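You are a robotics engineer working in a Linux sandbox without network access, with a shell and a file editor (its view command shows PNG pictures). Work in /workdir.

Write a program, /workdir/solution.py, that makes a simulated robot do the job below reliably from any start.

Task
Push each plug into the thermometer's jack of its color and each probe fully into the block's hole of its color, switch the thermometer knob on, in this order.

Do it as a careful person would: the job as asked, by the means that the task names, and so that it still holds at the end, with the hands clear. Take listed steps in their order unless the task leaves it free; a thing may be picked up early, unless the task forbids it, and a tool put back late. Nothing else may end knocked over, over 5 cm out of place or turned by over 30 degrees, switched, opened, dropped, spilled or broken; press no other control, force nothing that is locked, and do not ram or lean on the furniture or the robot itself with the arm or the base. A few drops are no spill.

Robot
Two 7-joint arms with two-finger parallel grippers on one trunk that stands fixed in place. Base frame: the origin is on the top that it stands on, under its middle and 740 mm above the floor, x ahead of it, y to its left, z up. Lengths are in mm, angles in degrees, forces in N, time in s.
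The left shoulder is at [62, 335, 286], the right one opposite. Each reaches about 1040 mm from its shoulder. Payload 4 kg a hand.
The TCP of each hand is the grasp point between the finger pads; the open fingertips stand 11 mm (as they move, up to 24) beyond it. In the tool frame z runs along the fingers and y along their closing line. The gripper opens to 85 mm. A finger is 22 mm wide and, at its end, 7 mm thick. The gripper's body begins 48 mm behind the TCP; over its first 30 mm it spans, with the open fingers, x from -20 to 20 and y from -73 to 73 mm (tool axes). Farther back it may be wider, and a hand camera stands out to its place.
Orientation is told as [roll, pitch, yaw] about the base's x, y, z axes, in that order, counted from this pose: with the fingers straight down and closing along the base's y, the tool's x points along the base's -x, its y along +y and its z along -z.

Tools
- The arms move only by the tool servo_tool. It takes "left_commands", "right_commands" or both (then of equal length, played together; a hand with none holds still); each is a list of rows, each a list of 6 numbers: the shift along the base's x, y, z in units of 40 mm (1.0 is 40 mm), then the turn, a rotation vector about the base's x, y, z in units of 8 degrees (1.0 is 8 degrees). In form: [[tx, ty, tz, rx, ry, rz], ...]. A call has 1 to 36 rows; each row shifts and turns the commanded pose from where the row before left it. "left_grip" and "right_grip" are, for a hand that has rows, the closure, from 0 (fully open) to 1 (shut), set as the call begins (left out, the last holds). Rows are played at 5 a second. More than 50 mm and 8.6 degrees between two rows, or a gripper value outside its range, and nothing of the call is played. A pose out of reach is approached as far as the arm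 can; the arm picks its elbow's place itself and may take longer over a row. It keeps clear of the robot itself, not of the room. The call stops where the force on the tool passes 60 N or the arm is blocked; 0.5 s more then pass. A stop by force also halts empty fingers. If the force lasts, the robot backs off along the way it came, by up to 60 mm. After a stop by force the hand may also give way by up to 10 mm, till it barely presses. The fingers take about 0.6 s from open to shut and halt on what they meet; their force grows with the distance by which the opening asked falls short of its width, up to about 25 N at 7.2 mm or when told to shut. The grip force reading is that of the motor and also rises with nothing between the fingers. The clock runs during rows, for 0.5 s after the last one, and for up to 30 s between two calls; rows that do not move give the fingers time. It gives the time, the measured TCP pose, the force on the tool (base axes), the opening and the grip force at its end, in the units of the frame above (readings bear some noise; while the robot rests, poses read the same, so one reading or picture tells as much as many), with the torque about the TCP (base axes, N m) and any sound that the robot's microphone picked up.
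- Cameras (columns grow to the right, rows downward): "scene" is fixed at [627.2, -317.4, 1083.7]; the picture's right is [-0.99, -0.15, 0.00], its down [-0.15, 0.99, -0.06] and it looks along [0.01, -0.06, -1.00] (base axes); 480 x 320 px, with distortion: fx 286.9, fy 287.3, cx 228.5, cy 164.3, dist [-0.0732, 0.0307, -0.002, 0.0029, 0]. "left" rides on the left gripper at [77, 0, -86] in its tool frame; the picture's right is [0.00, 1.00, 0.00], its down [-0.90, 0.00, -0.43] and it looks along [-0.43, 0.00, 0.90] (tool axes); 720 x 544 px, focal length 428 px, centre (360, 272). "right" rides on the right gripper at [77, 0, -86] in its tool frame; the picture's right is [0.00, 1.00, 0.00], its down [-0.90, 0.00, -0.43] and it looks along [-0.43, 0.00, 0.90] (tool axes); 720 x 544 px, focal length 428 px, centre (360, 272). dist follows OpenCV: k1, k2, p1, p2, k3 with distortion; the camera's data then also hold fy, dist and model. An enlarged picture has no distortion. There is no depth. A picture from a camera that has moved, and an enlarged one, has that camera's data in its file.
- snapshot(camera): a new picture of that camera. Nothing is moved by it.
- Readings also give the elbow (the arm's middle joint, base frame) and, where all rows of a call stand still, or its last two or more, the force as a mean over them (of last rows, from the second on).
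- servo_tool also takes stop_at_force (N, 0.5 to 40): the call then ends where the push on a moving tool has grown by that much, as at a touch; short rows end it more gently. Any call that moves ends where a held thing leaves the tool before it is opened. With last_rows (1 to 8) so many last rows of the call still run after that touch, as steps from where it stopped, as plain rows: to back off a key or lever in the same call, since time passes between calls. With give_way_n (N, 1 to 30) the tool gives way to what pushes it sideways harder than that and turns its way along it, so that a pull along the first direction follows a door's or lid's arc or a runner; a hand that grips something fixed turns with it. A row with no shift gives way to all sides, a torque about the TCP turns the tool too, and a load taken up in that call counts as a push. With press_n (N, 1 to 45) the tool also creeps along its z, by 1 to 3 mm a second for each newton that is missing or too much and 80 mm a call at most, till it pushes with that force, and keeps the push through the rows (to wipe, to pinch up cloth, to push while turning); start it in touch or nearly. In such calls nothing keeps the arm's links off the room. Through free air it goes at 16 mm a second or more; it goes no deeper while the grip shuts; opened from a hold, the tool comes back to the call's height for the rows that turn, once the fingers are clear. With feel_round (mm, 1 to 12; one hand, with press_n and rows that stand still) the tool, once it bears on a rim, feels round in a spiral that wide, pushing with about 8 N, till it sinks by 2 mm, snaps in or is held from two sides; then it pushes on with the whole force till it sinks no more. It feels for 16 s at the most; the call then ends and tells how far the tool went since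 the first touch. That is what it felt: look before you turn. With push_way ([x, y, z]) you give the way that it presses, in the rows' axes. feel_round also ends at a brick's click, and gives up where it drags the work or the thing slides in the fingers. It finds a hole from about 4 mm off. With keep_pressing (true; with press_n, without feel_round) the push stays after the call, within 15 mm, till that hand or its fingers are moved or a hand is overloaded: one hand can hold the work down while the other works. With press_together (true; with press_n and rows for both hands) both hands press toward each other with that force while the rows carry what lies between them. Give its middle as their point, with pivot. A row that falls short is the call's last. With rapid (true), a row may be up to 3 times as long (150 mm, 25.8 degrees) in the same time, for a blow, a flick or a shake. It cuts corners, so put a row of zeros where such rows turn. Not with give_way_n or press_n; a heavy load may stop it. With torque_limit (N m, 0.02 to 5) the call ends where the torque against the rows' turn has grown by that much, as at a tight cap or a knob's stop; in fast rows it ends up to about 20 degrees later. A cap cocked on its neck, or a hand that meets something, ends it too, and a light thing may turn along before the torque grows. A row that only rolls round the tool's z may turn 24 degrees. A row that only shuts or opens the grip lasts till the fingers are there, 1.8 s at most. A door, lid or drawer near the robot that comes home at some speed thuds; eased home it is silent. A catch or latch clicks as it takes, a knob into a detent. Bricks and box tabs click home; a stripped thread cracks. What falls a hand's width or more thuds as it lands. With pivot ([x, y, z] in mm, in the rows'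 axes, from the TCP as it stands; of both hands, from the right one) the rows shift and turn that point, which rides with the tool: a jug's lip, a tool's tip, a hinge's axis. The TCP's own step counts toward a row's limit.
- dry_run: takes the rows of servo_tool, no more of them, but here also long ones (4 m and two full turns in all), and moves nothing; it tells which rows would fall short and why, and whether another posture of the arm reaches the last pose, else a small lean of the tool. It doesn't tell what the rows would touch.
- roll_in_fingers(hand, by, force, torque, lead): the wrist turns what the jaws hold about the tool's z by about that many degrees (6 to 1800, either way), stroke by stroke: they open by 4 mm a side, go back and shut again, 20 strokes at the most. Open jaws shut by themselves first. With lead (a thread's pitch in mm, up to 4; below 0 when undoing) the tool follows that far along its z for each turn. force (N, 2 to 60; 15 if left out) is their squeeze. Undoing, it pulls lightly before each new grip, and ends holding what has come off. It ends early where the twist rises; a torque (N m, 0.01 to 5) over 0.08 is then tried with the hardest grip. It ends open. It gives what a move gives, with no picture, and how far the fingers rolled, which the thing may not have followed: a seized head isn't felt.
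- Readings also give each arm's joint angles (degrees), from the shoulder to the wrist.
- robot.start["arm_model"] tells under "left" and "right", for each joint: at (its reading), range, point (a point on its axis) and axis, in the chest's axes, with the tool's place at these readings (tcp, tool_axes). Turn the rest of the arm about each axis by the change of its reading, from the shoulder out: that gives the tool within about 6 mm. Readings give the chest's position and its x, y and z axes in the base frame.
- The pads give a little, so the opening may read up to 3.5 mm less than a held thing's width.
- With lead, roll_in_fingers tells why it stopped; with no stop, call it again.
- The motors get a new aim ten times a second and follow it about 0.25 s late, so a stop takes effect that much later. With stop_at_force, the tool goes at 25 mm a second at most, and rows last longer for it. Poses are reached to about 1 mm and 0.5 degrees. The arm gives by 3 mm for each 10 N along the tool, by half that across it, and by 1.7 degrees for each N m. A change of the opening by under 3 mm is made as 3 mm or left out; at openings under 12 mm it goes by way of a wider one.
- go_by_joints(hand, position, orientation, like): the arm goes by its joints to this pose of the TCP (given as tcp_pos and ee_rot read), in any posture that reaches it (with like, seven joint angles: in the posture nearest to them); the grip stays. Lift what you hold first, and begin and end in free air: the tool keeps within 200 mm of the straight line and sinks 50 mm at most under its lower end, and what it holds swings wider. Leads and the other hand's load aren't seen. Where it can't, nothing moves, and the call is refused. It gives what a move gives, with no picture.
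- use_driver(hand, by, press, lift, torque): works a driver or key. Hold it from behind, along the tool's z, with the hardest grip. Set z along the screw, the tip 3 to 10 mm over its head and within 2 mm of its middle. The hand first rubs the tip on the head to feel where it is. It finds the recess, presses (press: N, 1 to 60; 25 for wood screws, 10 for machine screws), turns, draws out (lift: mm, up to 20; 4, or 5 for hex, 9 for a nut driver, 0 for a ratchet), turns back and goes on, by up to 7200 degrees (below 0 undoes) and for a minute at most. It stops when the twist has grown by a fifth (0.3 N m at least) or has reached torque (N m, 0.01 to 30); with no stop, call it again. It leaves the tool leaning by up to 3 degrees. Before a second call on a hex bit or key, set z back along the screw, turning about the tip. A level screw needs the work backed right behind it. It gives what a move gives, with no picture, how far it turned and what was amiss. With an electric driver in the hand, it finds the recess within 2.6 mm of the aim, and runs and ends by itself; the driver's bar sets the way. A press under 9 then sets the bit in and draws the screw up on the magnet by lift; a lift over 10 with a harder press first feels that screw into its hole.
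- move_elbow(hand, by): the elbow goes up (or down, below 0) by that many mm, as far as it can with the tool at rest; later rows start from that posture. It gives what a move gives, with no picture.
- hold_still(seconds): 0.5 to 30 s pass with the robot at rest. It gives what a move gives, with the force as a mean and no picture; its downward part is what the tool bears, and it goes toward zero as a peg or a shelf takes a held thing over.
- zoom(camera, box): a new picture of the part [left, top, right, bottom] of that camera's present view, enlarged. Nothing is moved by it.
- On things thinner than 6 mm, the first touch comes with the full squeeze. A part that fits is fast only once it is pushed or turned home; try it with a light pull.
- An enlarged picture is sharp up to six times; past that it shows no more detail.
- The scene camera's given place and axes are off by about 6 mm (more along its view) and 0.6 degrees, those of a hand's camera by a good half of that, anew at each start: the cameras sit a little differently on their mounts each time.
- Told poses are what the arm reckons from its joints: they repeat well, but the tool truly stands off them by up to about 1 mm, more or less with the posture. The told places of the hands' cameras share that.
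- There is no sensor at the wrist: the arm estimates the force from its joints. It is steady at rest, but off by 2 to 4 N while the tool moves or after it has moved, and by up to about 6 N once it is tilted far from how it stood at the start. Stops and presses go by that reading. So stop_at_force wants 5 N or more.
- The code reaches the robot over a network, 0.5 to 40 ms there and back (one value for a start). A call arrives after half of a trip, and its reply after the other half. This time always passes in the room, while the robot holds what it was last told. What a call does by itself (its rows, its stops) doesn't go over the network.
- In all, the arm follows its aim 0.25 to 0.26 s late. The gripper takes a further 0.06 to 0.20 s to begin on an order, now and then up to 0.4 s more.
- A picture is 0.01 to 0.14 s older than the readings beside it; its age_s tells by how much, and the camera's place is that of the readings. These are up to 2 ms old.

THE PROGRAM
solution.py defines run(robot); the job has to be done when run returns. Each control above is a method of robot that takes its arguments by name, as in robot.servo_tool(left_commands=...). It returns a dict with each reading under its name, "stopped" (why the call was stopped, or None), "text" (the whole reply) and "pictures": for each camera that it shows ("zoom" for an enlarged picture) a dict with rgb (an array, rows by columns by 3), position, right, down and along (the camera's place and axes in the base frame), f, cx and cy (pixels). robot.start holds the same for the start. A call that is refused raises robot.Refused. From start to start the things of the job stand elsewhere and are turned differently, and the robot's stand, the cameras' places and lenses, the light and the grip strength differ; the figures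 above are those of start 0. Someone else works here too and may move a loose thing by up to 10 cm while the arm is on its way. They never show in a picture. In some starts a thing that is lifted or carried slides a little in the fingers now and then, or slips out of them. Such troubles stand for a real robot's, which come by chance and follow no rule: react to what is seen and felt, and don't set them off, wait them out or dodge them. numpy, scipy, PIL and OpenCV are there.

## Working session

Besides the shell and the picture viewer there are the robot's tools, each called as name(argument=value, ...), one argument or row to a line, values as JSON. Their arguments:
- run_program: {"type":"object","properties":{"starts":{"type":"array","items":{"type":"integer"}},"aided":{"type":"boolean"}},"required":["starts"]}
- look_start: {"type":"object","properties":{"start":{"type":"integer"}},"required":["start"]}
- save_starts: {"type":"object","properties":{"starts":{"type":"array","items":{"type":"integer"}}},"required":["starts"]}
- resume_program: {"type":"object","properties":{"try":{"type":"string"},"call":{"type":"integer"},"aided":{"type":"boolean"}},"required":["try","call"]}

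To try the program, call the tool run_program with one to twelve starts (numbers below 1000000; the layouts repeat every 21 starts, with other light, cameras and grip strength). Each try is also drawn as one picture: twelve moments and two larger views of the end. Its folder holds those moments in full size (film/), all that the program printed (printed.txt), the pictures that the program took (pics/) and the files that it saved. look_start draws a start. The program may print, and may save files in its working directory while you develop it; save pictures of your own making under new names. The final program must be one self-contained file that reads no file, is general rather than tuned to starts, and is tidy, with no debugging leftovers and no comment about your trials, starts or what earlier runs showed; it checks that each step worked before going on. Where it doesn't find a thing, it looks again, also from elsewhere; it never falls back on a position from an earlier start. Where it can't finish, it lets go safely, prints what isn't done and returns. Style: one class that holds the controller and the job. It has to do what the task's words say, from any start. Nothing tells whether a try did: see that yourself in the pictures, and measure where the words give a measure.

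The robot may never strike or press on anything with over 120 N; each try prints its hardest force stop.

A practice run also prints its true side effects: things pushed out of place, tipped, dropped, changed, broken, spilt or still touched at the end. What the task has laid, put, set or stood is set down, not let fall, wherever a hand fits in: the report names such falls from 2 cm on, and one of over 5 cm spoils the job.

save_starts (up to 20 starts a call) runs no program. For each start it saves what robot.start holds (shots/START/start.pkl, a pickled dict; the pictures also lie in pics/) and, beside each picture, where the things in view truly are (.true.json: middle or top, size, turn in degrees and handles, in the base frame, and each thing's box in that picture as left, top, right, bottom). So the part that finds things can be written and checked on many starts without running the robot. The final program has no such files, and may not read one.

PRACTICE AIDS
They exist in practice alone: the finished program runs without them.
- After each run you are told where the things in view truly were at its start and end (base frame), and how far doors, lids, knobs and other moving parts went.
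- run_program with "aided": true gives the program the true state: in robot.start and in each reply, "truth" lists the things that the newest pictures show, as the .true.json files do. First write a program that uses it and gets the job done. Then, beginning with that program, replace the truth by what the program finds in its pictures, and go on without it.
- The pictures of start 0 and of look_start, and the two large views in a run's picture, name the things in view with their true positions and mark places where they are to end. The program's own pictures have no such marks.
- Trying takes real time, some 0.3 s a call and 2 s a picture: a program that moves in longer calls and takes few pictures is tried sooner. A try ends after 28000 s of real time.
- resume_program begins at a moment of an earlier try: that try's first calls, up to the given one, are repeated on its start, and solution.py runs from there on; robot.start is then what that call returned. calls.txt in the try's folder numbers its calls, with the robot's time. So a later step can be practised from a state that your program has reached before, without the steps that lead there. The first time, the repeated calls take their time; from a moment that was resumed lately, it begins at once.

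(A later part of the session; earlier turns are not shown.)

```bash
cd /workdir && sed -n 1,380p src/e_job.py
```

```text
    # ------------------------------------------------------------------ gripping

    def grip(self, part, lean, twist, slide, roll=0):
        """A grip from above, with the pads' lowest corner just clear of what the part lies on.

        The hand leans toward the cord, is twisted about the vertical and rolled about the part.
        It grips at `slide` from the middle of the body, which may be out on the pin or the cord.
        """
        size = self.PARTS[part.kind]
        side = self.unit(UP - part.axis * part.axis[2])
        along = self.turn(side, twist) @ part.axis
        axes = self.leaning(along, self.turn(along, roll) @ side, lean)
        width, play = (2.4, 19) if slide > size.half else (4.0, 11) if slide < -size.half else (2 * size.radius, 11)
        square = 180 * round(twist / 180)
        skew = np.radians(abs(twist - square))
        opening = width / np.cos(skew) + 20 * np.tan(skew) + (7 if roll else play)
        cos, sin = np.cos(np.radians(lean)), np.sin(np.radians(lean))
        x = np.clip(lean / 6, -6, 6) if abs(lean) < 50 else np.sign(lean) * 7.5
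        depth = size.radius - 0.7 - (opening / 2 + 6) * np.tan(np.radians(abs(roll)))
        spot, point = part.centre + slide * part.axis, np.array([x, 0, 24 + (11 * abs(sin) - x * sin - depth) / cos])
        return Record(lean=lean, twist=twist, square=square, slide=slide, roll=roll, point=point, width=width,
                      opening=opening, spot=spot, pose=(spot - axes @ point, axes))

    def in_tool(self, part, pose):
        return Record(colour=part.colour, kind=part.kind, centre=(part.centre - pose[0]) @ pose[1],
                      axis=part.axis @ pose[1])

    def in_room(self, part, pose):
        return Record(colour=part.colour, kind=part.kind, centre=pose[0] + pose[1] @ part.centre,
                      axis=pose[1] @ part.axis)

    def grip_risk(self, part, grip, views, spare=3):
        """What the fingers would meet besides the part: other parts, and cords in the views."""
        fingers, body = self.hand_balls(grip.opening)
        above = grip.pose[0] + 55 * UP, grip.pose[1]
        if self.posture(grip.pose, 2 * spare) is None or self.posture(above, 2 * spare) is None:
            return None
        grip.room = min(self.clearance(grip.pose, body) - 1,
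                        self.clearance((grip.pose[0] + spare * UP, grip.pose[1]), fingers, False) + 2)
        if grip.room < spare:
            return None
        closing = grip.pose[1][:, 1]
        ground = (grip.spot - 3 * UP + np.linspace(-1, 1, 25)[:, None, None] * closing * (grip.opening / 2 + 8)
                  + np.linspace(-9, 9, 9)[None, :, None] * np.cross(closing, UP))
        risk = self.strain(grip.pose) + sum(max(0, 100 - 8 * np.linalg.norm(grip.spot - miss))
                                            for miss in self.missed[part.colour, part.kind])
        others = [other for name, other in self.loose.items() if name != (part.colour, part.kind)]
        between = ground[np.abs((ground - grip.spot) @ closing) < grip.opening / 2] + 3 * UP
        grip.alone = (all(self.rod_distance(between, other, 0).min() > 2 for other in others)
                      and not (hasattr(part, "merged") and (grip.spot - part.centre) @ part.axis > -30))
        risk += 100 * (not grip.alone) + sum(10 * max(0, 4 - self.rod_distance(ground.reshape(-1, 3), other).min())
                                             for other in others)
        for view in views:
            beside = self.outside(view.origin, self.unit(ground - view.origin).reshape(-1, 3), part) > 2
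            risk += 250 / len(views) * sum(np.mean(self.sample(view, mask, ground).ravel() * (beside | (name != part.colour)))
                                           for name, mask in view.masks.items())
            caught = self.area(view, self.COLOURS.keys() - {part.colour}, grip.spot,
                               closing * (grip.opening / 2 + 2), 12 * np.cross(closing, UP))
            risk += 4 / len(views) * np.clip(caught - 18, 0, 60)
        return risk

    def swings_free(self, part, grip):
        """Whether a part keeps off the racks as the closing fingers of a twisted grip turn it."""
        size = self.PARTS[part.kind]
        line = part.centre + np.outer(np.linspace(-size.half - size.pin, size.half + 14, 12), part.axis)
        balls = np.c_[line - grip.spot, np.full(12, 5.0)]
        gaps = [self.clearance((grip.spot, self.turn(UP, share * (grip.twist - grip.square))), balls, False)
                for share in (0, 0.5, 1)]
        return min(gaps) > min(gaps[0], 0) - 4

    def choose_grip(self, part, view, final, limit=np.inf):
        """The best grip for seating a part (`final`) or for merely moving it; None if none costs
        less than the limit."""
        if final:
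            slides = (6, 3) if part.kind == "plug" else (7, 0, 12, -7)
            options = [(abs(lean - 33) * 0.8 + abs(twist) * 0.7 + abs(slide - slides[0]) * 0.6, lean, twist, slide)
                       for lean, twist, slide in product((33, 28, 38, 23), (0, -10, 10, -20, 20), slides)]
        else:
            slides = (0, 6, -6) if part.kind == "plug" else (0, -9, 9, -35, -48, -62)
            options = [(abs(lean) * 0.15 + abs(twist) * 0.6 + abs(slide) * 0.4 + abs(roll) * 2 + flip / 20,
                        lean, twist + flip, slide, roll)
                       for lean, twist, slide, flip, roll in product(
                           (0, -20, 20, -35, 35, -45, -55, -62, 50), (0, -15, 15, -28, 28, -40, 40, -50, 50),
                           slides, (0, 180), (0, -12, 12))
                       if not roll or abs(twist) < 20 and slide > -10]
            across, on_cord = self.unit(np.cross(part.axis, UP)), []
            for slide in self.PARTS[part.kind].half + np.array([24, 32, 40]):
                spot = part.centre + slide * part.axis - 4 * UP
                if (self.area(view, [part.colour], spot, 7 * across, 8 * part.axis) > 25
                        and self.area(view, self.COLOURS.keys() - {part.colour}, spot, 12 * across, 12 * part.axis) < 15):
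                    on_cord.append(slide)
            options += [(35 + abs(lean) * 0.15 + slide / 2, lean, flip, slide)
                        for lean, flip, slide in product((0, -20, 20, -35, 35), (0, 180), on_cord)]
        best = None
        for cost, *option in sorted(options):
            if cost >= limit:
                break
            grip = self.grip(part, *option)
            risk = self.grip_risk(part, grip, [view])
            if risk is not None and cost + risk < limit and self.swings_free(part, grip):
                best, grip.cost, limit = grip, cost + risk, cost + risk
        return best

    def examine(self, name, guess, view):
        """Fits a part that is raised or partly hidden, with two more looks. None if it is not there."""
        views = [view] + [self.look_at(guess.centre, 250, 22, swing) for swing in (-50, 50)]
        guesses = [Record(colour=guess.colour, kind=kind, centre=guess.centre, axis=sign * guess.axis)
                   for kind, sign in product(self.PARTS, (1, -1)) if (guess.colour, kind) not in self.seated]
        found = min((self.fit_anyhow(views, guess) for guess in guesses), key=lambda fit: fit.misfit)
        if found.kind != name[1] or found.missing > 0.3:
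            return None
        self.side_views = views[1:]
        return found

    def inspect(self, name):
        """A loose part and a close view of it, or None twice. It is sought if it has gone."""
        self.side_views = []
        for _ in range(2):
            if name not in self.loose:
                self.sweep([name])
            if name in self.loose:
                view = self.look_at(self.loose[name].centre, 250, 8)
                self.update_racks(view)
                if name in self.note_parts(view, self.COLOURS):
                    return self.loose[name], view
                del self.loose[name]
        self.sweep([name], 3)
        doubtful = [(guess, view) for view in self.overview for guess in self.find_parts(view, name[0], 1.5)]
        for guess, view in sorted(doubtful, key=lambda pair: (pair[0].kind != name[1], pair[0].misfit))[:3]:
            part = self.examine(name, guess, view)
            if part:
                self.loose[name] = part
                return part, self.look_at(part.centre, 250, 8)
        return None, None

    def go_over(self, grip):
        """Brings the hand over a grip, with the fingers apart enough to see between them if there is room."""
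        above = grip.pose[0] + 55 * UP, grip.pose[1]
        self.open_to(max(grip.opening, 45 * (self.clearance(above, np.vstack(self.hand_balls(45))) > 4)))
        self.travel(above, self.safe_height())

    def hover(self, part, view, grip):
        """Goes over a part and checks its place from there. Returns the part as it then appears."""
        self.go_over(grip)
        found = self.fit_anyhow([view, *self.side_views, self.look()], part)
        if found.missing > 0.45:
            raise self.Setback("it no longer lies where it was seen")
        return found

    def pick(self, part, grip):
        """Grips a part from just above it and lifts it."""
        self.open_to(grip.opening)
        self.settle((grip.pose[0] + 16 * UP, grip.pose[1]), grip.point)
        if self.lower(19, 12.5):
            self.shift(0.7 * UP)
        self.play([], rest=4, right_grip=1.0)
        if not grip.width - 2 < self.opening < grip.width + 1.2:
            self.missed[part.colour, part.kind].append(grip.spot)
            self.open_to(grip.opening)
            self.shift(-55 * self.axes[:, 2])
            raise self.Setback("the fingers did not close on it alone")
        straight = self.grip(part, grip.lean, grip.square, grip.slide, grip.roll)
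        self.held = self.in_tool(part, (straight.pose[0] + self.tcp - grip.pose[0], straight.pose[1]))
        self.held.centre[1], self.held_width = 0.0, grip.width
        self.sources[part.colour, part.kind], self.upward = part, self.axes[2]
        self.loose.pop((part.colour, part.kind), None)
        self.shift(45 * UP, 12)
        self.check_hold()

    def snagged(self, view):
        """Whether another lead's cord lies on the body of the part that has just been lifted.

        A gleam on the body can pass for another colour, but a cord also shows round it.
        """
        size, part = self.PARTS[self.held.kind], self.in_room(self.held, view.tool)
        on, near, around = (self.area(view, self.COLOURS.keys() - {part.colour}, part.centre,
                                      (size.radius + wider) * self.axes[:, 1], (size.half + longer) * part.axis)
                            for wider, longer in ((-0.5, -3), (1, 15), (38, 45)))
        return on > 40 and around > near + 50

    def unhook(self, view):
        """Draws a probe that has just been lifted back lengthwise if a cord lies over its needle."""
        part = self.in_room(self.held, view.tool)
        if part.kind == "probe" and self.area(view, self.COLOURS.keys() - {part.colour}, part.centre - 55 * part.axis,
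                                              1.5 * self.axes[:, 1], 35 * part.axis) > 12:
            for veer in (0, 25, -25, 50, -50):
                pose = self.tcp + 75 * self.turn(UP, veer) @ part.axis + 20 * UP, self.axes
                if self.posture(pose, 2) is not None and self.route(pose, 0):
                    return self.travel(pose)

    def make_room(self, part, view):
        """Slides a rack a little away from a part that lies too close to it to be gripped.
        False if that would not help."""
        fingers, body = self.hand_balls(0)
        for kind, rack in self.racks.items():
            frame, middle = self.turn(UP, rack.yaw), self.on_rack(rack, 0, (rack.back - rack.front) / 2)
            local, half = ((part.centre - middle) @ frame)[:2], np.array([self.RACK_HALF, (rack.back + rack.front) / 2])
            side = np.argmax(np.abs(local) - half)
            way, beside = -np.sign(local[side]) * frame[:, side], frame[:, 1 - side]
            self.racks[kind] = Record(**{**vars(rack), "centre": rack.centre + self.NUDGE * way})
            helps = (self.nudges[kind] < 2 and 0 < abs(local[side]) - half[side] < 30
                     and self.choose_grip(part, view, False, 100))
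            self.racks[kind] = rack
            places = np.arange(12 - half[1 - side], half[1 - side] - 11, 10) if helps else []
            for place, lean, yaw in product(sorted(places, key=lambda place: abs(place - local[1 - side])),
                                            (90, 75, 60), (0, 180, 90, -90)):
                axes = self.leaning(UP, self.heading(self.bearing(-way) + yaw), lean)
                wall = middle * (1, 1, 0) - half[side] * way + place * beside
                tcp = wall - (16 if yaw % 180 == 0 else 12) * way + 22 * UP - 24 * axes[:, 2]
                if (all(self.posture((tcp + offset, axes), 6) is not None for offset in (0, 70 * UP))
                        and self.rod_distance(tcp + fingers[:, :3] @ axes.T, part).min() > 7
                        and self.clearance((tcp + 5 * way, axes), body) > 0):
                    self.nudges[kind] += 1
                    self.open_to(0)
                    self.travel((tcp + 70 * UP, axes), self.safe_height())
                    self.lower(70, 10)
                    self.shift((self.NUDGE + 5) * way, 3, stop_at_force=20)
                    self.shift(-10 * way)
                    self.shift(70 * UP)
                    self.open_wide()
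                    return True
        return False

    def in_the_way(self, plug):
        """A plug's own probe, if it lies against it or so near the table's edge that it may be drawn over."""
        probe = self.loose.get((plug.colour, "probe"))
        if probe and (self.rod_distance(plug.centre[None], probe, 40)[0] < 16
                      or (probe.centre - self.table.front) @ self.table.inward < 35):
            return probe

    def take(self, name, for_seating):
        """Finds a part and picks it up. Returns whether the grip serves for seating it,
        or None where it cannot be seen or gripped."""
        part, view = self.inspect(name)
        if part is None:
            return None
        probe = name[1] == "plug" and self.nudges[name] < 2 and self.in_the_way(part)
        if probe:
            self.nudges[name] += 1
            if self.take((name[0], "probe"), False) is not None:
                self.lay_down(self.spots_beside(probe))
            return self.take(name, for_seating)
        for chance in range(3):
            final = for_seating and self.choose_grip(part, view, True)
            grip = self.choose_grip(part, view, False, final.cost - 50 if final else np.inf) or final
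            if not grip and not chance:
                part = self.examine(name, part, view) or part
                continue
            if (not grip or grip.cost > 150) and self.make_room(part, view):
                return self.take(name, for_seating)
            if not grip or name[1] == "plug" and not grip.alone:
                return None
            seen, part, final = part, self.hover(part, view, grip), grip is final
            grip = self.grip(part, grip.lean, grip.twist, grip.slide, grip.roll)
            if np.linalg.norm(part.centre - seen.centre) < 6 and self.grip_risk(part, grip, [], 0) is not None:
                self.pick(part, grip)
                if grip.slide > self.PARTS[part.kind].half:
                    return final
                view = self.look()
                if self.regrips[name] > 2 or not self.snagged(view):
                    self.unhook(view)
                    return final
                self.regrips[name] += 1
                self.missed[name] += [part.centre + slide * part.axis for slide in (-9, 0, 9, grip.slide)]
                self.let_go(part)
                return self.take(name, for_seating)
        raise self.Setback("it lies otherwise than it seemed")

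    def laying(self, part):
        """The grip in which the hand lays what it holds as `part`, leaning as it did to take it."""
        side = self.unit(np.cross(self.held.axis, self.upward))
        axes = (np.stack([part.axis, np.cross(part.axis, UP), UP], 1)
                @ np.stack([self.held.axis, side, np.cross(side, self.held.axis)]))
        tcp = part.centre - axes @ self.held.centre
        # If the part has slid inward, the fingertips meet the table before it does.
        tcp[2] = max(tcp[2], np.abs(axes[2]) @ np.abs(self.CORNER))
        return Record(pose=(tcp, axes), opening=self.held_width + 14,
                      spot=part.centre + (20 * UP - self.held.centre) @ self.held.axis * part.axis)

    def lying(self, point, axis):
        """The held part as it would lie on the table at a point."""
        return Record(colour=self.held.colour, kind=self.held.kind, axis=axis,
                      centre=point * (1, 1, 0) + self.PARTS[self.held.kind].radius * UP)

    def spots_in_front(self, source):
        """Places before the thermometer for an end of a loose lead, each with its cost. Far ones
        would drag its other end along."""
        cord = source.centre + 60 * source.axis
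        other = next((part for (colour, _), part in self.loose.items() if colour == source.colour), source)
        trail = self.bearing(cord - self.table_point(0, 60))
        for along, inward, yaw in product(range(-200, 181, 20), range(50, 111, 10), range(-15, 196, 15)):
            part = self.lying(self.table_point(along, inward), self.heading(self.table.yaw + yaw))
            yield (0.5 * abs(self.wrap(self.table.yaw + yaw - trail)) + 0.12 * np.linalg.norm(part.centre - cord)
                   + max(0, 50 - np.linalg.norm(part.centre - source.centre))
                   + 0.5 * max(0, np.linalg.norm(part.centre - other.centre) - 350)), part

    def spots_beside(self, source):
        """Places at and near the one that a part was taken from, each with its cost."""
        for along, inward in product(range(-60, 61, 10), range(-60, 41, 20)):
            point = source.centre + along * self.table.along + inward * self.table.inward
            yield np.hypot(along, inward) / 2, self.lying(point, self.unit(source.axis * (1, 1, 0)))

    def spots_around(self, others):
        """Places for a plugged lead's probe from which its cord runs straight to its plug, clear of
        the other leads and rather toward the thermometer's nearer end; each with its cost."""
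        meter = self.racks["plug"]
        jack = self.socket(meter, self.held.colour)
        side = 1 if meter.order.index(self.held.colour) > 2 else -1
        for direction, distance, skew in product(range(-195, 16, 5), range(250, 129, -20), (0, -25, 25, -50, 50)):
            way = self.heading(meter.yaw + direction)
            part = self.lying(jack * (1, 1, 0) + distance * way, self.turn(UP, skew) @ -way)
            if self.span[0] < (part.centre - self.table.front) @ self.table.along < self.span[1]:
                cord = part.centre - np.outer(np.arange(0, distance - 50, 8), way)
                yield (0.2 * abs(220 - distance) + 0.5 * abs(skew) + 60 * max(0, 0.3 - side * way @ self.table.along)
                       + 150 * max(0, 0.35 + way @ self.table.inward)
                       + 10 * sum(max(0, 18 - self.rod_distance(cord, other, 130).min()) for other in others)), part

    def raise_cord(self, axes):
        """Holds a probe high over its plug, so that its cord comes off whatever it lies on."""
        jack = self.socket(self.racks["plug"], self.held.colour) + 40 * UP
        toward = self.unit((self.shoulder - jack) * (1, 1, 0))
        for slant, turned in product(np.radians((12, 25, 40)), (axes, self.axes)):
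            end = jack + self.SLACK_REACH * (np.cos(slant) * UP + np.sin(slant) * toward)
            pose = end - turned @ (self.held.centre + 30 * self.held.axis), turned
            if self.posture(pose, 10) is not None and self.route(pose, self.CARRY_HEIGHT["probe"]):
                return self.travel(pose, self.CARRY_HEIGHT["probe"])

    def lay_down(self, choices=None):
        """Lays the held part on a free spot of the table, where it can be gripped for seating."""
        colour, kind = self.held.colour, self.held.kind
        size, height, source = self.PARTS[kind], self.CARRY_HEIGHT[kind], self.sources[colour, kind]
        plugged, others, spots = (colour, "plug") in self.seated, list(self.loose.values()), [(400, 0, source)]
        self.missed[colour, kind].clear()
        if plugged and len(self.seated) < len(self.COLOURS):
            # Where its plug was taken from, the next plug will be laid.
            others.append(self.sources[colour, "plug"])
        for cost, part in choices or (self.spots_around(others) if plugged else self.spots_in_front(source)):
            line = part.centre + np.outer(np.linspace(-size.half - size.pin, size.half + 35, 12), part.axis)
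            inward = (line - self.table.front) @ self.table.inward
            edge = min(inward.min() + size.pin / 3, inward[int(size.pin / 14):].min())
            if edge > 25 and not any(self.within(rack, line, 22).any() for rack in self.racks.values()):
                crowd = sum(max(0, 35 - self.rod_distance(line, other).min()) for other in others)
                spots.append((cost + 2 * crowd + 1.5 * max(0, 55 - edge), len(spots), part))
        best = None
        for cost, _, part in sorted(spots):
            if best and cost >= best[0]:
                break
            laying = self.laying(part)
            risks = [self.grip_risk(part, laying, self.overview)]
            if risks[0] is None:
                continue
            for angle in (-20, 0, 20):
                turned = Record(**{**vars(part), "axis": self.turn(UP, angle) @ part.axis})
                grip = self.grip(turned, 28, 0, 6)
                risk = self.grip_risk(turned, grip, self.overview)
                risks.append(500 if risk is None else risk + 6 * max(0, 12 - grip.room))
            cost, above = cost + np.mean(risks), (laying.pose[0] + 30 * UP, laying.pose[1])
            if (best is None or cost < best[0]) and self.route(above, height):
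                best = cost, part, above
        if best is None:
            raise self.Setback("there is no free spot to lay it down")
        _, part, above = best
        if plugged:
            self.raise_cord(above[1])
        self.travel(above, height)
        self.let_go(part)

    def let_go(self, part):
        """Lowers the held part on to the table, to lie as `part`, and draws the hand away."""
        height = self.in_room(self.held, (self.tcp, self.axes)).centre[2] - part.centre[2]
        self.lower(height + 6, height - 8)
        self.loose[part.colour, part.kind], self.held = part, None
        self.open_to(self.held_width + 14)
        self.shift(-30 * self.axes[:, 2] + 45 * UP)

    def haul_in(self, colour):
        """Pulls a plugged lead's probe, which hangs over the table's edge, back on to the table."""
        jack = self.socket(self.racks["plug"], colour) + 40 * UP
        middle = (jack - self.racks["plug"].centre) @ self.table.along
        views = [self.look_at(self.table_point(middle, 20), 330, 20, swing) for swing in (-50, 50)]
```

```bash
cd /workdir && sed -n 381,720p src/e_job.py
```

```text
        edge = np.array([[self.table_point(middle + along, 12) + height * UP for along in range(-220, 221)]
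                         for height in range(2, 22)])
        shown = np.min([self.sample(view, view.masks[colour] * view.open, edge) for view in views], 0)
        if shown.max() < 0.6:
            raise self.Setback("there is no way to grip it")
        spot = edge.reshape(-1, 3)[shown.argmax()] * (1, 1, 0) + self.PARTS["probe"].radius * UP
        part = Record(colour=colour, kind="probe", centre=spot - 60 * self.table.inward, axis=self.table.inward)
        grip = self.grip(part, 0, 0, 60)
        self.go_over(grip)
        self.pick(part, grip)
        self.held.centre = grip.point
        # The hand swings up round the plug till the whole probe is over the edge, and comes down sideways.
        span, hinge = 0.92 * (spot - jack), self.unit(np.cross(spot - jack, UP))
        length, side = np.linalg.norm(span), np.copysign(1, middle) * self.table.along - 0.15 * self.table.inward
        self.carry(jack + self.turn(hinge, 2 * np.degrees(np.arcsin(min((self.LEAD - length) / (2 * length), 0.88)))) @ span)
        for slope in np.radians((40, 5)):
            self.carry(jack + length * (np.cos(slope) * side + np.sin(slope) * UP))
        self.held = None
        self.open_to(45)
        self.shift(60 * UP)

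    def tow(self, name):
        """Brings an end of a lead that is hidden, hemmed in or out of reach forward, by its cord or its other end."""
        if name[1] == "probe":
            self.haul_in(name[0])
            self.loose.pop(name, None)
        elif not self.lift_clear(name[0]):
            raise self.Setback("there is no way to grip it")

    # ------------------------------------------------------------------ seating

    def tip(self, part):
        size = self.PARTS[part.kind]
        return part.centre - (size.half + size.pin) * part.axis

    def tip_height(self, hole):
        return (self.tcp + self.axes @ self.tip(self.held))[2] - hole[2]

    def upright(self, point, back, held=None):
        """The pose that stands the held part upright, tip at a point, with the hand toward `back`."""
        held = held or self.held
        side = self.unit(np.cross((0, 1, 0), held.axis))
        axes = np.stack([UP, back, np.cross(UP, back)], 1) @ np.stack([held.axis, side, np.cross(held.axis, side)])
        return point - axes @ self.tip(held), axes

    def approach_side(self, hole, slant, held=None):
        """The level direction, as near to `slant` from the front as may be, from which the hand
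        comes to a socket."""
        held, options = held or self.held, []
        size = self.PARTS[held.kind]
        balls = np.vstack(self.hand_balls(2 * size.radius + 12))
        for swing in range(-40, 61, 5):
            back = self.heading(self.racks[held.kind].yaw - 90 + swing)
            poses = [self.upright(hole + offset, back, held) for offset in (-size.pin * UP, 30 * UP, 60 * UP + 60 * back)]
            gap = self.clearance((poses[0][0] + 2 * UP, poses[0][1]), balls)
            if gap > -3 and all(self.posture(pose, 10) is not None for pose in poses):
                options.append((abs(swing - slant) + 12 * max(0, 3 - gap), swing, back))
        if not options:
            raise self.Setback("the hand cannot come to its socket")
        return min(options)[2]

    def touch_top(self, hole, back, sides):
        """Feels for the rack's top beside a hole, and corrects the held part's place by it.

        What a picture leaves open is the distance, so the part is shifted along the line of sight.
        """
        heights = []
        for side in sides:
            self.move(self.upright(hole + 11 * UP + 6.5 * side * np.cross(UP, back), back), about=self.tip(self.held))
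            if not self.lower(26, 5, self.FEELING_STEP[self.held.kind]):
                self.shift(26 * UP)
                raise self.Setback("its tip does not meet the socket")
            heights.append(self.tip_height(hole) + 0.15 * self.load())
            self.shift(5 * UP)
            self.check_hold()
        sight = self.unit(self.tip(self.held) - self.CAMERA)
        self.held.centre = self.held.centre - sight * min(heights) / (self.axes @ sight)[2]

    def brush(self, hole, back, radius):
        """Pushes cords away from a hole with the held part's tip, in a spiral just over the top."""
        tcp, axes = self.upright(hole + 0.8 * UP, back)
        self.settle((tcp, axes), self.tip(self.held))
        turns = np.linspace(0, 3, 46)
        spiral = np.minimum(turns / 2, 1)[:, None] * radius * self.heading(self.bearing(back) + 360 * turns)
        self.play([(tcp + offset, axes) for offset in spiral])
        self.shift(15 * UP)

    def approach(self, slant):
        """Brings the held part upright before its socket, and measures the rack from there."""
        colour, kind = self.held.colour, self.held.kind
        for farther in (0, 50):
            hole = self.socket(self.racks[kind], colour)
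            back = self.approach_side(hole, slant)
            poses = [self.upright(hole + (55 + farther / 2) * UP + distance * back, back)
                     for distance in range((90 if kind == "plug" else 145) + farther, 40, -15)]
            self.travel(next((pose for pose in poses if self.posture(pose, 10) is not None), poses[-1]),
                        self.CARRY_HEIGHT[kind])
            view = self.look()
            if kind in self.update_racks(view):
                break
        return view

    def aim(self, brushing):
        """Brings the held part's tip over its socket. Returns the socket, the hand's side and a view.

        A cord falls away from the hand. A probe's would fall across its own hole, unless the hand
        comes at a slant that turns its arch outward. Other cords are brushed off if `brushing`,
        a radius, says so or one shows there.
        """
        name = colour, kind = self.held.colour, self.held.kind
        slant = -35 if kind == "plug" and colour in self.from_right else 0
        first = self.approach(slant)
        if kind == "probe":
            slant = -40 * self.arch_side(first)
            first = self.approach(slant)
        hole, brushed, self.slants[name] = self.socket(self.racks[kind], colour), 0, slant
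        for chance in range(5, -1, -1):
            back = self.approach_side(hole, slant)
            offset = 7 * np.cross(UP, back) + 5 * back if kind == "probe" else -4 * back
            self.travel(self.upright(hole + 24 * UP + offset, back), self.tcp[2])
            second = self.look()
            seen = self.find_hole(second, colour, hole, 7 if kind == "plug" else 3)
            hole = hole if seen is None else seen
            before, part = self.tip(self.held), self.fit_held(first, second, hole)
            if self.opening < 0.925 * self.held_width and not self.regrips[name]:
                self.regrips[name] += 1
                raise self.Setback("it has slid to the very tips of the fingers")
            if part.misfit > 250:
                raise self.Setback("it does not sit well in the fingers")
            self.held = self.in_tool(part, second.tool)
            if chance and np.linalg.norm(np.cross(self.tip(self.held) - before, self.held.axis)) > 5:
                continue
            if not brushing and brushed < 2 and self.cords_near(second, colour, hole, 0, 8.5):
                brushing = 12 if kind == "plug" else 14 + 8 * brushed
            self.touch_top(hole, back, (1, -1) if brushing else (-1,))
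            if not (brushing and chance):
                break
            self.brush(hole, back, brushing)
            brushing, brushed = 0, brushed + 1
        return hole, back, second

    def sight_point(self, hole, back, view):
        """Checks a held probe's point against its hole, close up, and corrects its tilt in the pads."""
        self.settle(self.upright(hole + 3.5 * UP - 5.8 * np.cross(UP, back), back), self.tip(self.held))
        view = self.look_closely(view, self.tip(self.held))
        part = self.in_room(self.held, view.tool)
        step, seen = self.find_point(view, part), self.find_hole(view, part.colour, hole, 2.4)
        if step is not None:
            part.axis = self.unit(part.centre - self.tip(part) - step - (0 if seen is None else hole - seen))
            self.held = self.in_tool(part, view.tool)

    def enter(self, hole, back, view):
        """Lowers the held part's tip into the hole. True if it went in."""
        kind = self.held.kind
        inside = -3.5 if kind == "plug" else -6.5
        for _ in range(3):
            if kind == "probe":
                self.sight_point(hole, back, view)
            self.settle(self.upright(hole + 4 * UP, back), self.tip(self.held))
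            height = self.tip_height(hole)
            if not self.lower(height + 9, height - 3, self.FEELING_STEP[kind]) or self.tip_height(hole) < inside:
                return True
            if kind == "plug":
                rim = self.tcp[2]
                self.press(9, rest=3, feel_round=4)
                self.check_hold()
                return self.tip_height(hole) < inside and rim - self.tcp[2] > 2.5
            self.shift((3.5 - self.tip_height(hole)) * UP)
        return False

    def press_home(self, hole, force=16):
        """Presses the held part down, yielding to side forces, and rocks it while it sticks."""
        pin, share = self.PARTS[self.held.kind].pin, 1.0 if self.held.kind == "plug" else 0.5
        if self.tip_height(hole) > 12 - pin:
            self.shift(-(self.tip_height(hole) + pin - 6) * UP, 4, stop_at_force=12)
        ahead = self.unit(self.axes[:, 2] * (1, 1, 0))
        tilts = [share * (pitch * np.cross(UP, ahead) + roll * ahead) for pitch, roll in self.ROCKING]
        rocked = np.zeros(3)
        for _ in range(16):
            spin = Rotation.from_rotvec(tilts[0] - rocked, degrees=True).as_matrix()
            give = np.clip((self.force - self.unloaded) * (0.4, 0.4, 0), -1.5, 1.5)
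            pose, rocked, height = (hole + spin @ (self.tcp - hole) + give, spin @ self.axes), tilts[0], self.tcp[2]
            self.press(force, self.between((self.tcp, self.axes), pose, np.zeros(3), 2, 1.5), 5)
            self.check_hold()
            if self.load() < 0.7 * force or self.snapped and height - self.tcp[2] > 2:
                continue
            if self.snapped or len(tilts) == 1 or self.tip_height(hole) < -pin - 4:
                break
            tilts.pop(0)
        self.ease_off()

    def let_stand(self):
        """Lets go of the part in its socket, and draws the hand back."""
        self.held = None
        self.open_to(27)
        self.shift(10 * UP)
        self.shift(-45 * self.axes[:, 2])

    def draw_out(self):
        """Lifts the held part off its socket. False if it is still in it and needs a fresh grip.

        A socket holds harder than its rack weighs, but a part slides in it while it is twisted
        to and fro. It also creeps in the pads, by up to a third of the way.
        """
        colour, kind = self.held.colour, self.held.kind
        hole, axes = self.socket(self.racks[kind], colour), self.axes
        tip, way = self.tcp + axes @ self.tip(self.held), -1.35 * (self.PARTS[kind].loose + self.tip_height(hole))
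        toward_front = np.copysign(1, self.wrap(self.racks[kind].yaw + 90 - self.bearing(axes[:, 2])))
        twists = [self.turn(UP, toward_front * angle) @ axes for angle in (5, 10, 15, 20, 15, 10, 5, 0) * 4]
        for rise in np.arange(0, min(way, 26), 2.4):
            self.play([(tip + height * UP - turned @ self.tip(self.held), turned)
                       for height, turned in zip(np.linspace(rise, rise + 2.4, 32), twists)])
            self.check_hold()
        while way < 26 and self.tip_height(hole) < 25:
            low = self.tcp[2]
            self.shift((8 if self.tip_height(hole) < 0 else 28 - self.tip_height(hole)) * UP, 4)
            self.check_hold()
            if self.tip_height(hole) < 0 and self.load() < -4.5 or self.tcp[2] < low + 1:
                self.press(4, rest=15)
                return False
        if way < 26:
            self.seated.discard((colour, kind))
        return way < 26

    def seat(self):
        """Stands the held part over its socket, presses it in and lets go of it."""
        name = colour, kind = self.held.colour, self.held.kind
        for chance in range(self.pulls[name], self.pulls[name] + 4):
            hole, back, view = self.aim(((0, 0, 12, 12) if kind == "plug" else (0, 16, 22, 28))[min(chance, 3)])
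            self.snapped = False
            if self.enter(hole, back, view):
                self.check_hold()
                self.seated.add(name)
                self.press_home(hole)
                out = 0 if self.snapped else self.standing_out(self.look(), colour, kind)
                if out is not None and out < min(self.PARTS[kind].pin - 4, 40):
                    return self.let_stand()
            if not self.draw_out():
                self.seated.add(name)
                return self.let_stand()
        raise self.Setback("it does not go into its socket")

    def face(self, name):
        """Sets the hand before a seated part, ready to push on its end.

        Returns the hand's axes, its side, and how far the part is seen to stand out.
        """
        colour, kind = name
        size = self.PARTS[kind]
        for again in (False, True):
            end = self.socket(self.racks[kind], colour) + size.felt * UP
            for lean, swing in product((10, 14, 18, 26), (10, 0, 20, -10, 30)):
                back = self.heading(self.racks[kind].yaw - 90 + swing)
                axes = self.leaning(UP, back, lean)
                if self.posture((end + 5 * UP - axes @ self.CORNER, axes), 10) is not None:
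                    break
            self.open_to(2 * size.radius + 13)
            self.travel((end + 40 * back + 22 * UP - axes @ self.CORNER, axes), self.tcp[2])
            view = self.look()
            measured, out = kind in self.update_racks(view), self.standing_out(view, colour, kind)
            if again or measured and out is not None:
                return axes, back, max(out or 0, 2)
            self.look_down_on(name)

    def push_on_end(self, name, force):
        """Presses on a part's rear end with the fingertips on either side of its cord, which unlike
        a grip leaves it free to line up with its socket. Returns how far it then stands out, or
        None if the fingertips missed it.
        """
        size, (axes, back, seen) = self.PARTS[name[1]], self.face(name)
        end = self.socket(self.racks[name[1]], name[0]) + size.felt * UP
        tcp, out = end + (seen + 6) * UP - 5 * back - axes @ self.CORNER, -np.inf
        self.move((tcp + 35 * back, axes), right_grip=1 - (1.3 * size.radius + 1.4) / 85)
        self.settle((tcp, axes), self.CORNER)
        if self.lower((self.tcp + self.axes @ self.CORNER - end)[2] + 10, 2):
            self.press(force, rest=12)
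            out = (self.tcp + self.axes @ self.CORNER - end)[2] + 0.06 * (self.load() - 5)
            self.ease_off()
        missed = out < -2.5 or self.opening > 2 * size.radius - 0.7
        self.let_stand()
        return None if missed else out

    def comes_home(self, name):
        """Pushes a seated part, harder the second time, and feels for its end. True once it is fully in."""
        self.home.discard(name)
        for force in (None if self.snapped else 20, 30):
            if force:
                self.push_on_end(name, force)
            for _ in range(2):
                out = self.push_on_end(name, 9)
                if out is not None:
                    break
            # The arm's own error shifts all such readings alike.
            if out is not None and out < 1.1 + np.median(self.felt):
                self.felt.append(out)
                self.home.add(name)
                return True
        return False

    def grip_standing(self, name):
        """Grips a seated part from the other side than it was seated, so that its cord will fall
        differently the next time."""
        colour, kind = name
        size, part = self.PARTS[kind], Record(colour=colour, kind=kind, centre=np.zeros(3), axis=self.heading(0.0))
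        grip = self.grip(part, 33, 0, 3)
        held = self.in_tool(part, grip.pose)
        for slant in (-self.slants[name], 0, 25, -25):
            out = self.face(name)[2]
            hole = self.socket(self.racks[kind], colour)
            tcp, axes = self.upright(hole + (out - size.pin) * UP, self.approach_side(hole, slant, held), held)
            self.travel((tcp + 10 * UP - 45 * axes[:, 2], axes), self.tcp[2])
            self.settle((tcp, axes), held.centre)
            self.unloaded, self.held_width, self.upward = self.force, grip.width, grip.pose[1][2]
            self.play([], rest=4, right_grip=1.0)
            if abs(self.opening - grip.width) < 1.6:
                self.held = held
                return
            empty = self.opening < 0.3
            self.let_stand()
            if empty:
                self.seated.remove(name)
                raise self.Setback("it is not in its socket")
        raise self.Setback("it cannot be gripped in its socket")

    def take_out(self, name):
        """Draws a seated part out of its socket."""
        for _ in range(6):
            self.grip_standing(name)
            if self.draw_out():
                return
            self.let_stand()
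        raise self.Setback("it does not come out of its socket")

    # ------------------------------------------------------------------ cords in the way

    def entangled(self, colour):
        """Whether a lead that lies as it was found may be linked with another loose one."""
        others = [other for other in self.COLOURS if other != colour and (other, "plug") not in self.seated]
        if not others or any(colour in name for name in self.sources):
            return False
```

```bash
cd /workdir && sed -n 721,1017p src/e_job.py
```

```text
        plug = self.inspect((colour, "plug"))[0]
        if plug is None:
            return True
        middle = plug.centre + 110 * plug.axis
        return self.crosses(self.look_at(middle, 330, 8), colour, others, middle)

    def carry(self, point):
        """Takes the held part to a point or near it, with the hand tilted outward as its reach needs."""
        outward = self.unit((point - self.shoulder) * (1, 1, 0))
        hinge, tilt = self.unit(np.cross(self.axes[:, 2], outward)), self.angle_between(self.axes[:, 2], outward)
        for draw, share in product((0, 40, 80, 120), np.linspace(0, 1, 6)):
            axes = self.turn(hinge, share * tilt) @ self.axes
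            pose = point - draw * outward - axes @ self.held.centre, axes
            if self.posture(pose, 10) is not None and self.route(pose, 0):
                return self.travel(pose)

    def lift_clear(self, colour):
        """Lifts a lead till it hangs free of the others, and lays it back on top of them.

        It is lifted by its probe, since the light plug slips through a loop that would hitch
        round the probe. The plug touches down near the table's edge and tips over inward.
        False if the probe cannot be gripped.
        """
        self.sweep([(colour, "probe")], 2)
        if self.take((colour, "probe"), False) is None:
            return False
        probe = self.sources[colour, "probe"]
        self.loose.pop((colour, "plug"), None)
        self.missed[colour, "plug"].clear()
        lanes = {}
        for aside in range(-70, 71, 10):
            along = (probe.centre - self.racks["plug"].centre) @ self.table.along + aside
            lane = np.array([self.table_point(along, inward) for inward in range(60, 190, 10)])
            lanes[along] = (abs(aside - 45) / 10 + 99 * any(self.within(rack, lane, 30).any() for rack in self.racks.values())
                            + sum(max(0, 35 - self.rod_distance(lane, other).min()) for other in [probe, *self.loose.values()]))
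        along = min(lanes, key=lanes.get)
        self.carry(probe.centre + 80 * probe.axis + (self.HANGING + 150) * UP)
        for inward, height in ((50, self.HANGING + 50), (200, self.HANGING - 80), (300, 150)):
            self.carry(self.table_point(along, inward) + height * UP)
        self.loose[colour, "plug"] = Record(colour=colour, kind="plug", axis=self.table.inward,
                                            centre=self.table_point(along, 130) + self.PARTS["plug"].radius * UP)
        self.lay_down(self.spots_beside(probe))
        return True

    def reach_down(self, pose):
        """Brings the hand straight down to a pose and grips there. False if it meets something."""
        self.open_to(30)
        self.travel((pose[0] + 60 * UP, pose[1]), self.safe_height())
        self.settle((pose[0] + 22 * UP, pose[1]), self.PADS)
        if self.lower(22, 22):
            return False
        self.play([], rest=4, right_grip=1.0)
        return True

    def turn_part(self, name, turn):
        """Turns a seated part about its axis, which swings its cord round, and presses so that it
        does not ride up. The hand stands as upright as its reach allows. If the cord catches on
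        it, it turns back before it rises."""
        rack = self.racks[name[1]]
        spot = self.socket(rack, name[0]) + (self.PARTS[name[1]].height - 10) * UP
        for lean, middle in product((90, 80, 70, 60), (0, -25, -50)):
            turned = [self.leaning(UP, self.heading(rack.yaw - 90 + middle + angle), lean)
                      for angle in np.linspace(-turn / 2, turn / 2, 16)]
            poses = [(spot - axes @ self.PADS, axes) for axes in turned]
            if all(self.posture((tcp + height * UP, axes), 4) is not None for tcp, axes in poses for height in (0, 60)):
                if not self.reach_down(poses[0]):
                    return self.shift(-70 * self.axes[:, 2])
                self.press(10, poses, 3)
                self.ease_off()
                self.open_to(30)
                return self.withdraw([[(tcp, axes), (tcp - 80 * axes[:, 2], axes)]
                                      for tcp, axes in (poses[-1], poses[0], poses[8], poses[-1])])

    def look_down_on(self, name):
        """A view of a socket from above, in which its rack could be measured."""
        colour, kind = name
        self.open_wide()
        for distance, tilt, swing in ((240, 0, 0), (300, 10, -40), (300, 10, 40), (420, 10, 0)):
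            view = self.look_at(self.socket(self.racks[kind], colour), distance, tilt, swing)
            if kind in self.update_racks(view):
                return view
        raise self.Setback("its socket is not to be seen")

    def clear_socket(self, name):
        """Turns aside the seated parts whose cords arch over a socket."""
        colour, kind = name
        order, turns = self.racks[kind].order, Counter()
        for _ in range(3 if any(kind in part for part in self.seated) else 0):
            view, hole = self.look_down_on(name), self.socket(self.racks[kind], colour)
            # Glare can discolour a disc, but a cord also shows beside it.
            across = self.cords_near(view, colour, hole, 0, 12) & self.cords_near(view, colour, hole, 15.5, 21)
            other = next((other for other in sorted(across) if (other, kind) in self.seated and turns[other] < 2), None)
            if other is None:
                return
            turns[other] += 1
            self.turn_part((other, kind), -80 if kind == "plug" or order.index(other) < order.index(colour) else 80)

    # ------------------------------------------------------------------ the leads

    def fetch(self, name):
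        """Takes a part in the grip for seating, after laying it in a better place where needed."""
        self.open_wide()
        self.sweep([name])
        if self.entangled(name[0]) or name[1] == "plug" and len(self.missed[name]) > 2:
            self.lift_clear(name[0])
            self.sweep([name], 2)
        for _ in range(4):
            final = self.take(name, True)
            if final:
                return
            if final is None:
                self.tow(name)
            else:
                self.lay_down()
        raise self.Setback("it does not come to lie well")

    def install(self, name):
        """Seats one part. If it stays proud it is standing on a cord, and is seated afresh."""
        if name not in self.seated:
            with suppress(self.Setback):
                self.clear_socket(name)
            self.fetch(name)
            self.seat()
        else:
            self.look_down_on(name)
        while not self.comes_home(name):
            if self.pulls[name] == 5:
                raise self.Setback("it does not go fully in")
            self.pulls[name] += 1
            self.take_out(name)
            if self.pulls[name] % 2 == 0:
                self.lay_down()
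                self.fetch(name)
            self.seat()

    def park(self, name):
        """Lays a plugged lead's probe in front, which takes its cord out from between the racks."""
        self.open_wide()
        self.sweep([name], 2)
        if self.take(name, False) is not None:
            self.lay_down()

    def recover(self):
        """After a setback, lays down what the hand still holds."""
        if self.held and (self.held.colour, self.held.kind) in self.seated:
            self.ease_off()
            self.let_stand()
        elif self.holding():
            try:
                self.lay_down()
            except self.troubles:
                self.lower(self.tcp[2], 5)
                self.open_to(45)
                self.shift(-30 * self.axes[:, 2] + 45 * UP)
        self.held = None

    def attempt(self, step, *subject):
        """Runs a step, a second time after a setback. True if it worked."""
        for _ in range(2):
            try:
                step(*subject)
                return True
            except self.troubles as trouble:
                print(f"Setback in {step.__name__.replace('_', ' ')}", *np.ravel(subject), "-", trouble)
                self.recover()
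        return False

    def install_all(self, kind, colours):
        """Brings the parts of a kind home in turn. One that fails waits till the others are done."""
        names = [(colour, kind) for colour in colours]
        for name in names * 3:
            if name not in self.home:
                self.attempt(self.install, name)
        if not self.home.issuperset(names):
            raise self.Setback(f"not every {kind} could be seated")

    def check_row(self, kind):
        """Looks along a rack, and pushes once more on each part that does not seem to be home from
        any side. A cord may then lie under the fingertips."""
        doubtful = list(self.COLOURS)
        for swing in (0, -25, 25):
            with suppress(*self.troubles):
                if doubtful:
                    self.open_wide()
                    view = self.look_at(self.racks[kind].centre + 20 * UP, 230, 40, swing)
                    self.update_racks(view)
                    outs = {colour: self.standing_out(view, colour, kind) for colour in doubtful}
                    doubtful = [colour for colour, out in outs.items() if out is None or out > 3]
        for name in product(doubtful, [kind]):
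            self.home.discard(name)
            with suppress(*self.troubles):
                self.look_down_on(name)
                out = self.push_on_end(name, 22)
                if out is not None and out < 4:
                    self.home.add(name)
        self.install_all(kind, self.COLOURS)

    def lead_order(self):
        """The colours, side by side and from the thermometer outward, so that no cord is drawn
        over a plug that still lies on the table."""
        meter = self.racks["plug"]
        self.sweep([(colour, "plug") for colour in meter.order])
        known = [(thing.centre - self.table.front) @ self.table.along for thing in [*self.loose.values(), meter]]
        self.span = min(*known, known[-1] - 200) - 30, max(*known, known[-1] + 200) + 30
        along = {colour: (part.centre - meter.centre) @ self.table.along
                 for kind in ("probe", "plug") for (colour, other), part in self.loose.items() if other == kind}
        self.from_right = {colour for colour in meter.order if along.get(colour, np.inf) > 0}
        return sorted(meter.order, key=lambda colour: (colour in self.from_right, abs(along.get(colour, np.inf))))

    # ------------------------------------------------------------------ the knob

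    def find_knob(self):
        """The knob's top, and how far it is turned from ON, by the white mark on its bar."""
        meter = self.racks["plug"]
        view = self.look_at(self.on_rack(meter, *self.KNOB_PLACE), 230, 10)
        self.update_racks(view)
        meter = self.racks["plug"]
        top = self.on_rack(meter, *self.KNOB_PLACE) + (self.KNOB_TOP - meter.top) * UP
        centres = self.plane_grid(top, 3, 0.5).reshape(-1, 1, 3)
        best = (0.0,)
        for angle in range(-30, 121):
            along, across = self.heading(meter.yaw + angle), self.heading(meter.yaw + angle + 90)
            line = centres + np.outer(np.arange(3, 12.5), along)
            mark, left, right = (self.sample(view, view.shade, line + side * across) for side in (0, 3, -3))
            contrast = np.minimum(mark - np.maximum(left, right), 1.5).mean(1)
            best = max(best, (contrast.max(), angle, *centres[contrast.argmax(), 0]))
        if best[0] < 0.3:
            raise self.Setback("the knob's mark is not to be seen")
        return top, best[1]

    def switch_on(self):
        """Turns the knob by its bar till its mark points at ON. The hand leans away from the cords,
        and leaves the way it came."""
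        for _ in range(4):
            self.open_wide()
            top, angle = self.find_knob()
            if abs(angle) < 10:
                return
            for lean in (55, 70, 90):
                turned = [self.leaning(UP, self.heading(self.racks["plug"].yaw + 180 + now), lean)
                          for now in np.linspace(angle, -4, 24)]
                poses = [(top - axes @ self.NIP, axes) for axes in turned]
                if all(self.posture(pose, 10) is not None for pose in poses):
                    break
            if self.reach_down(poses[0]):
                self.play(poses, torque_limit=0.5)
                self.open_to(30)
                self.shift(16 * UP)
                self.move((poses[0][0] + 16 * UP, poses[0][1]), about=self.NIP)
            self.shift(-70 * self.axes[:, 2])
        raise self.Setback("the knob does not turn to ON")

    # ------------------------------------------------------------------ the job

    def work(self):
        """Does the job's three steps, each only once the one before it is done."""
        if not self.attempt(self.survey):
            raise self.Setback("the work could not be surveyed")
        order = self.lead_order()
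        # Cords come off in the reverse order of their laying, or they end up linked. Those from the
        # left lie lowest between the racks, and have to come out before any other spans that gap;
        # so those from the right are parked in front, the inner ones before the outermost is drawn
        # across them.
        parked = []
        for group in (order[:-1], order[-1:]):
            self.install_all("plug", group)
            for colour in reversed(group):
                if colour in self.from_right:
                    self.attempt(self.park, (colour, "probe"))
                    parked.append(colour)
        self.check_row("plug")
        self.install_all("probe", [colour for colour in order[::-1] if colour not in parked] + parked[::-1])
        self.check_row("probe")
        # The cords have pulled on the plugs since, so those are checked once more.
        self.check_row("plug")
        self.switched_on = self.attempt(self.switch_on)

    def run(self):
        """Puts the left arm out of the way, works, withdraws and tells what is not done."""
        with suppress(self.robot.Refused):
            self.robot.go_by_joints(hand="left", position=[150, 20, 420], orientation=[0, 0, -30],
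                                    like=[70, 0, 0, 100, 0, 80, 120])
        try:
            self.work()
        except self.troubles as trouble:
            print(f"Giving up: {trouble}.")
            self.recover()
        if self.racks:
            self.go_home()
        undone = [f"the {colour} {kind} is not fully in" for kind, colour in product(self.PARTS, self.COLOURS)
                  if (colour, kind) not in self.home]
        undone += [] if self.switched_on else ["the knob is not on"]
        print(f"Not done: {'; '.join(undone)}." if undone else "All plugs and probes are in, and the knob is on.")


def run(robot):
    ThermometerJob(robot).run()
```

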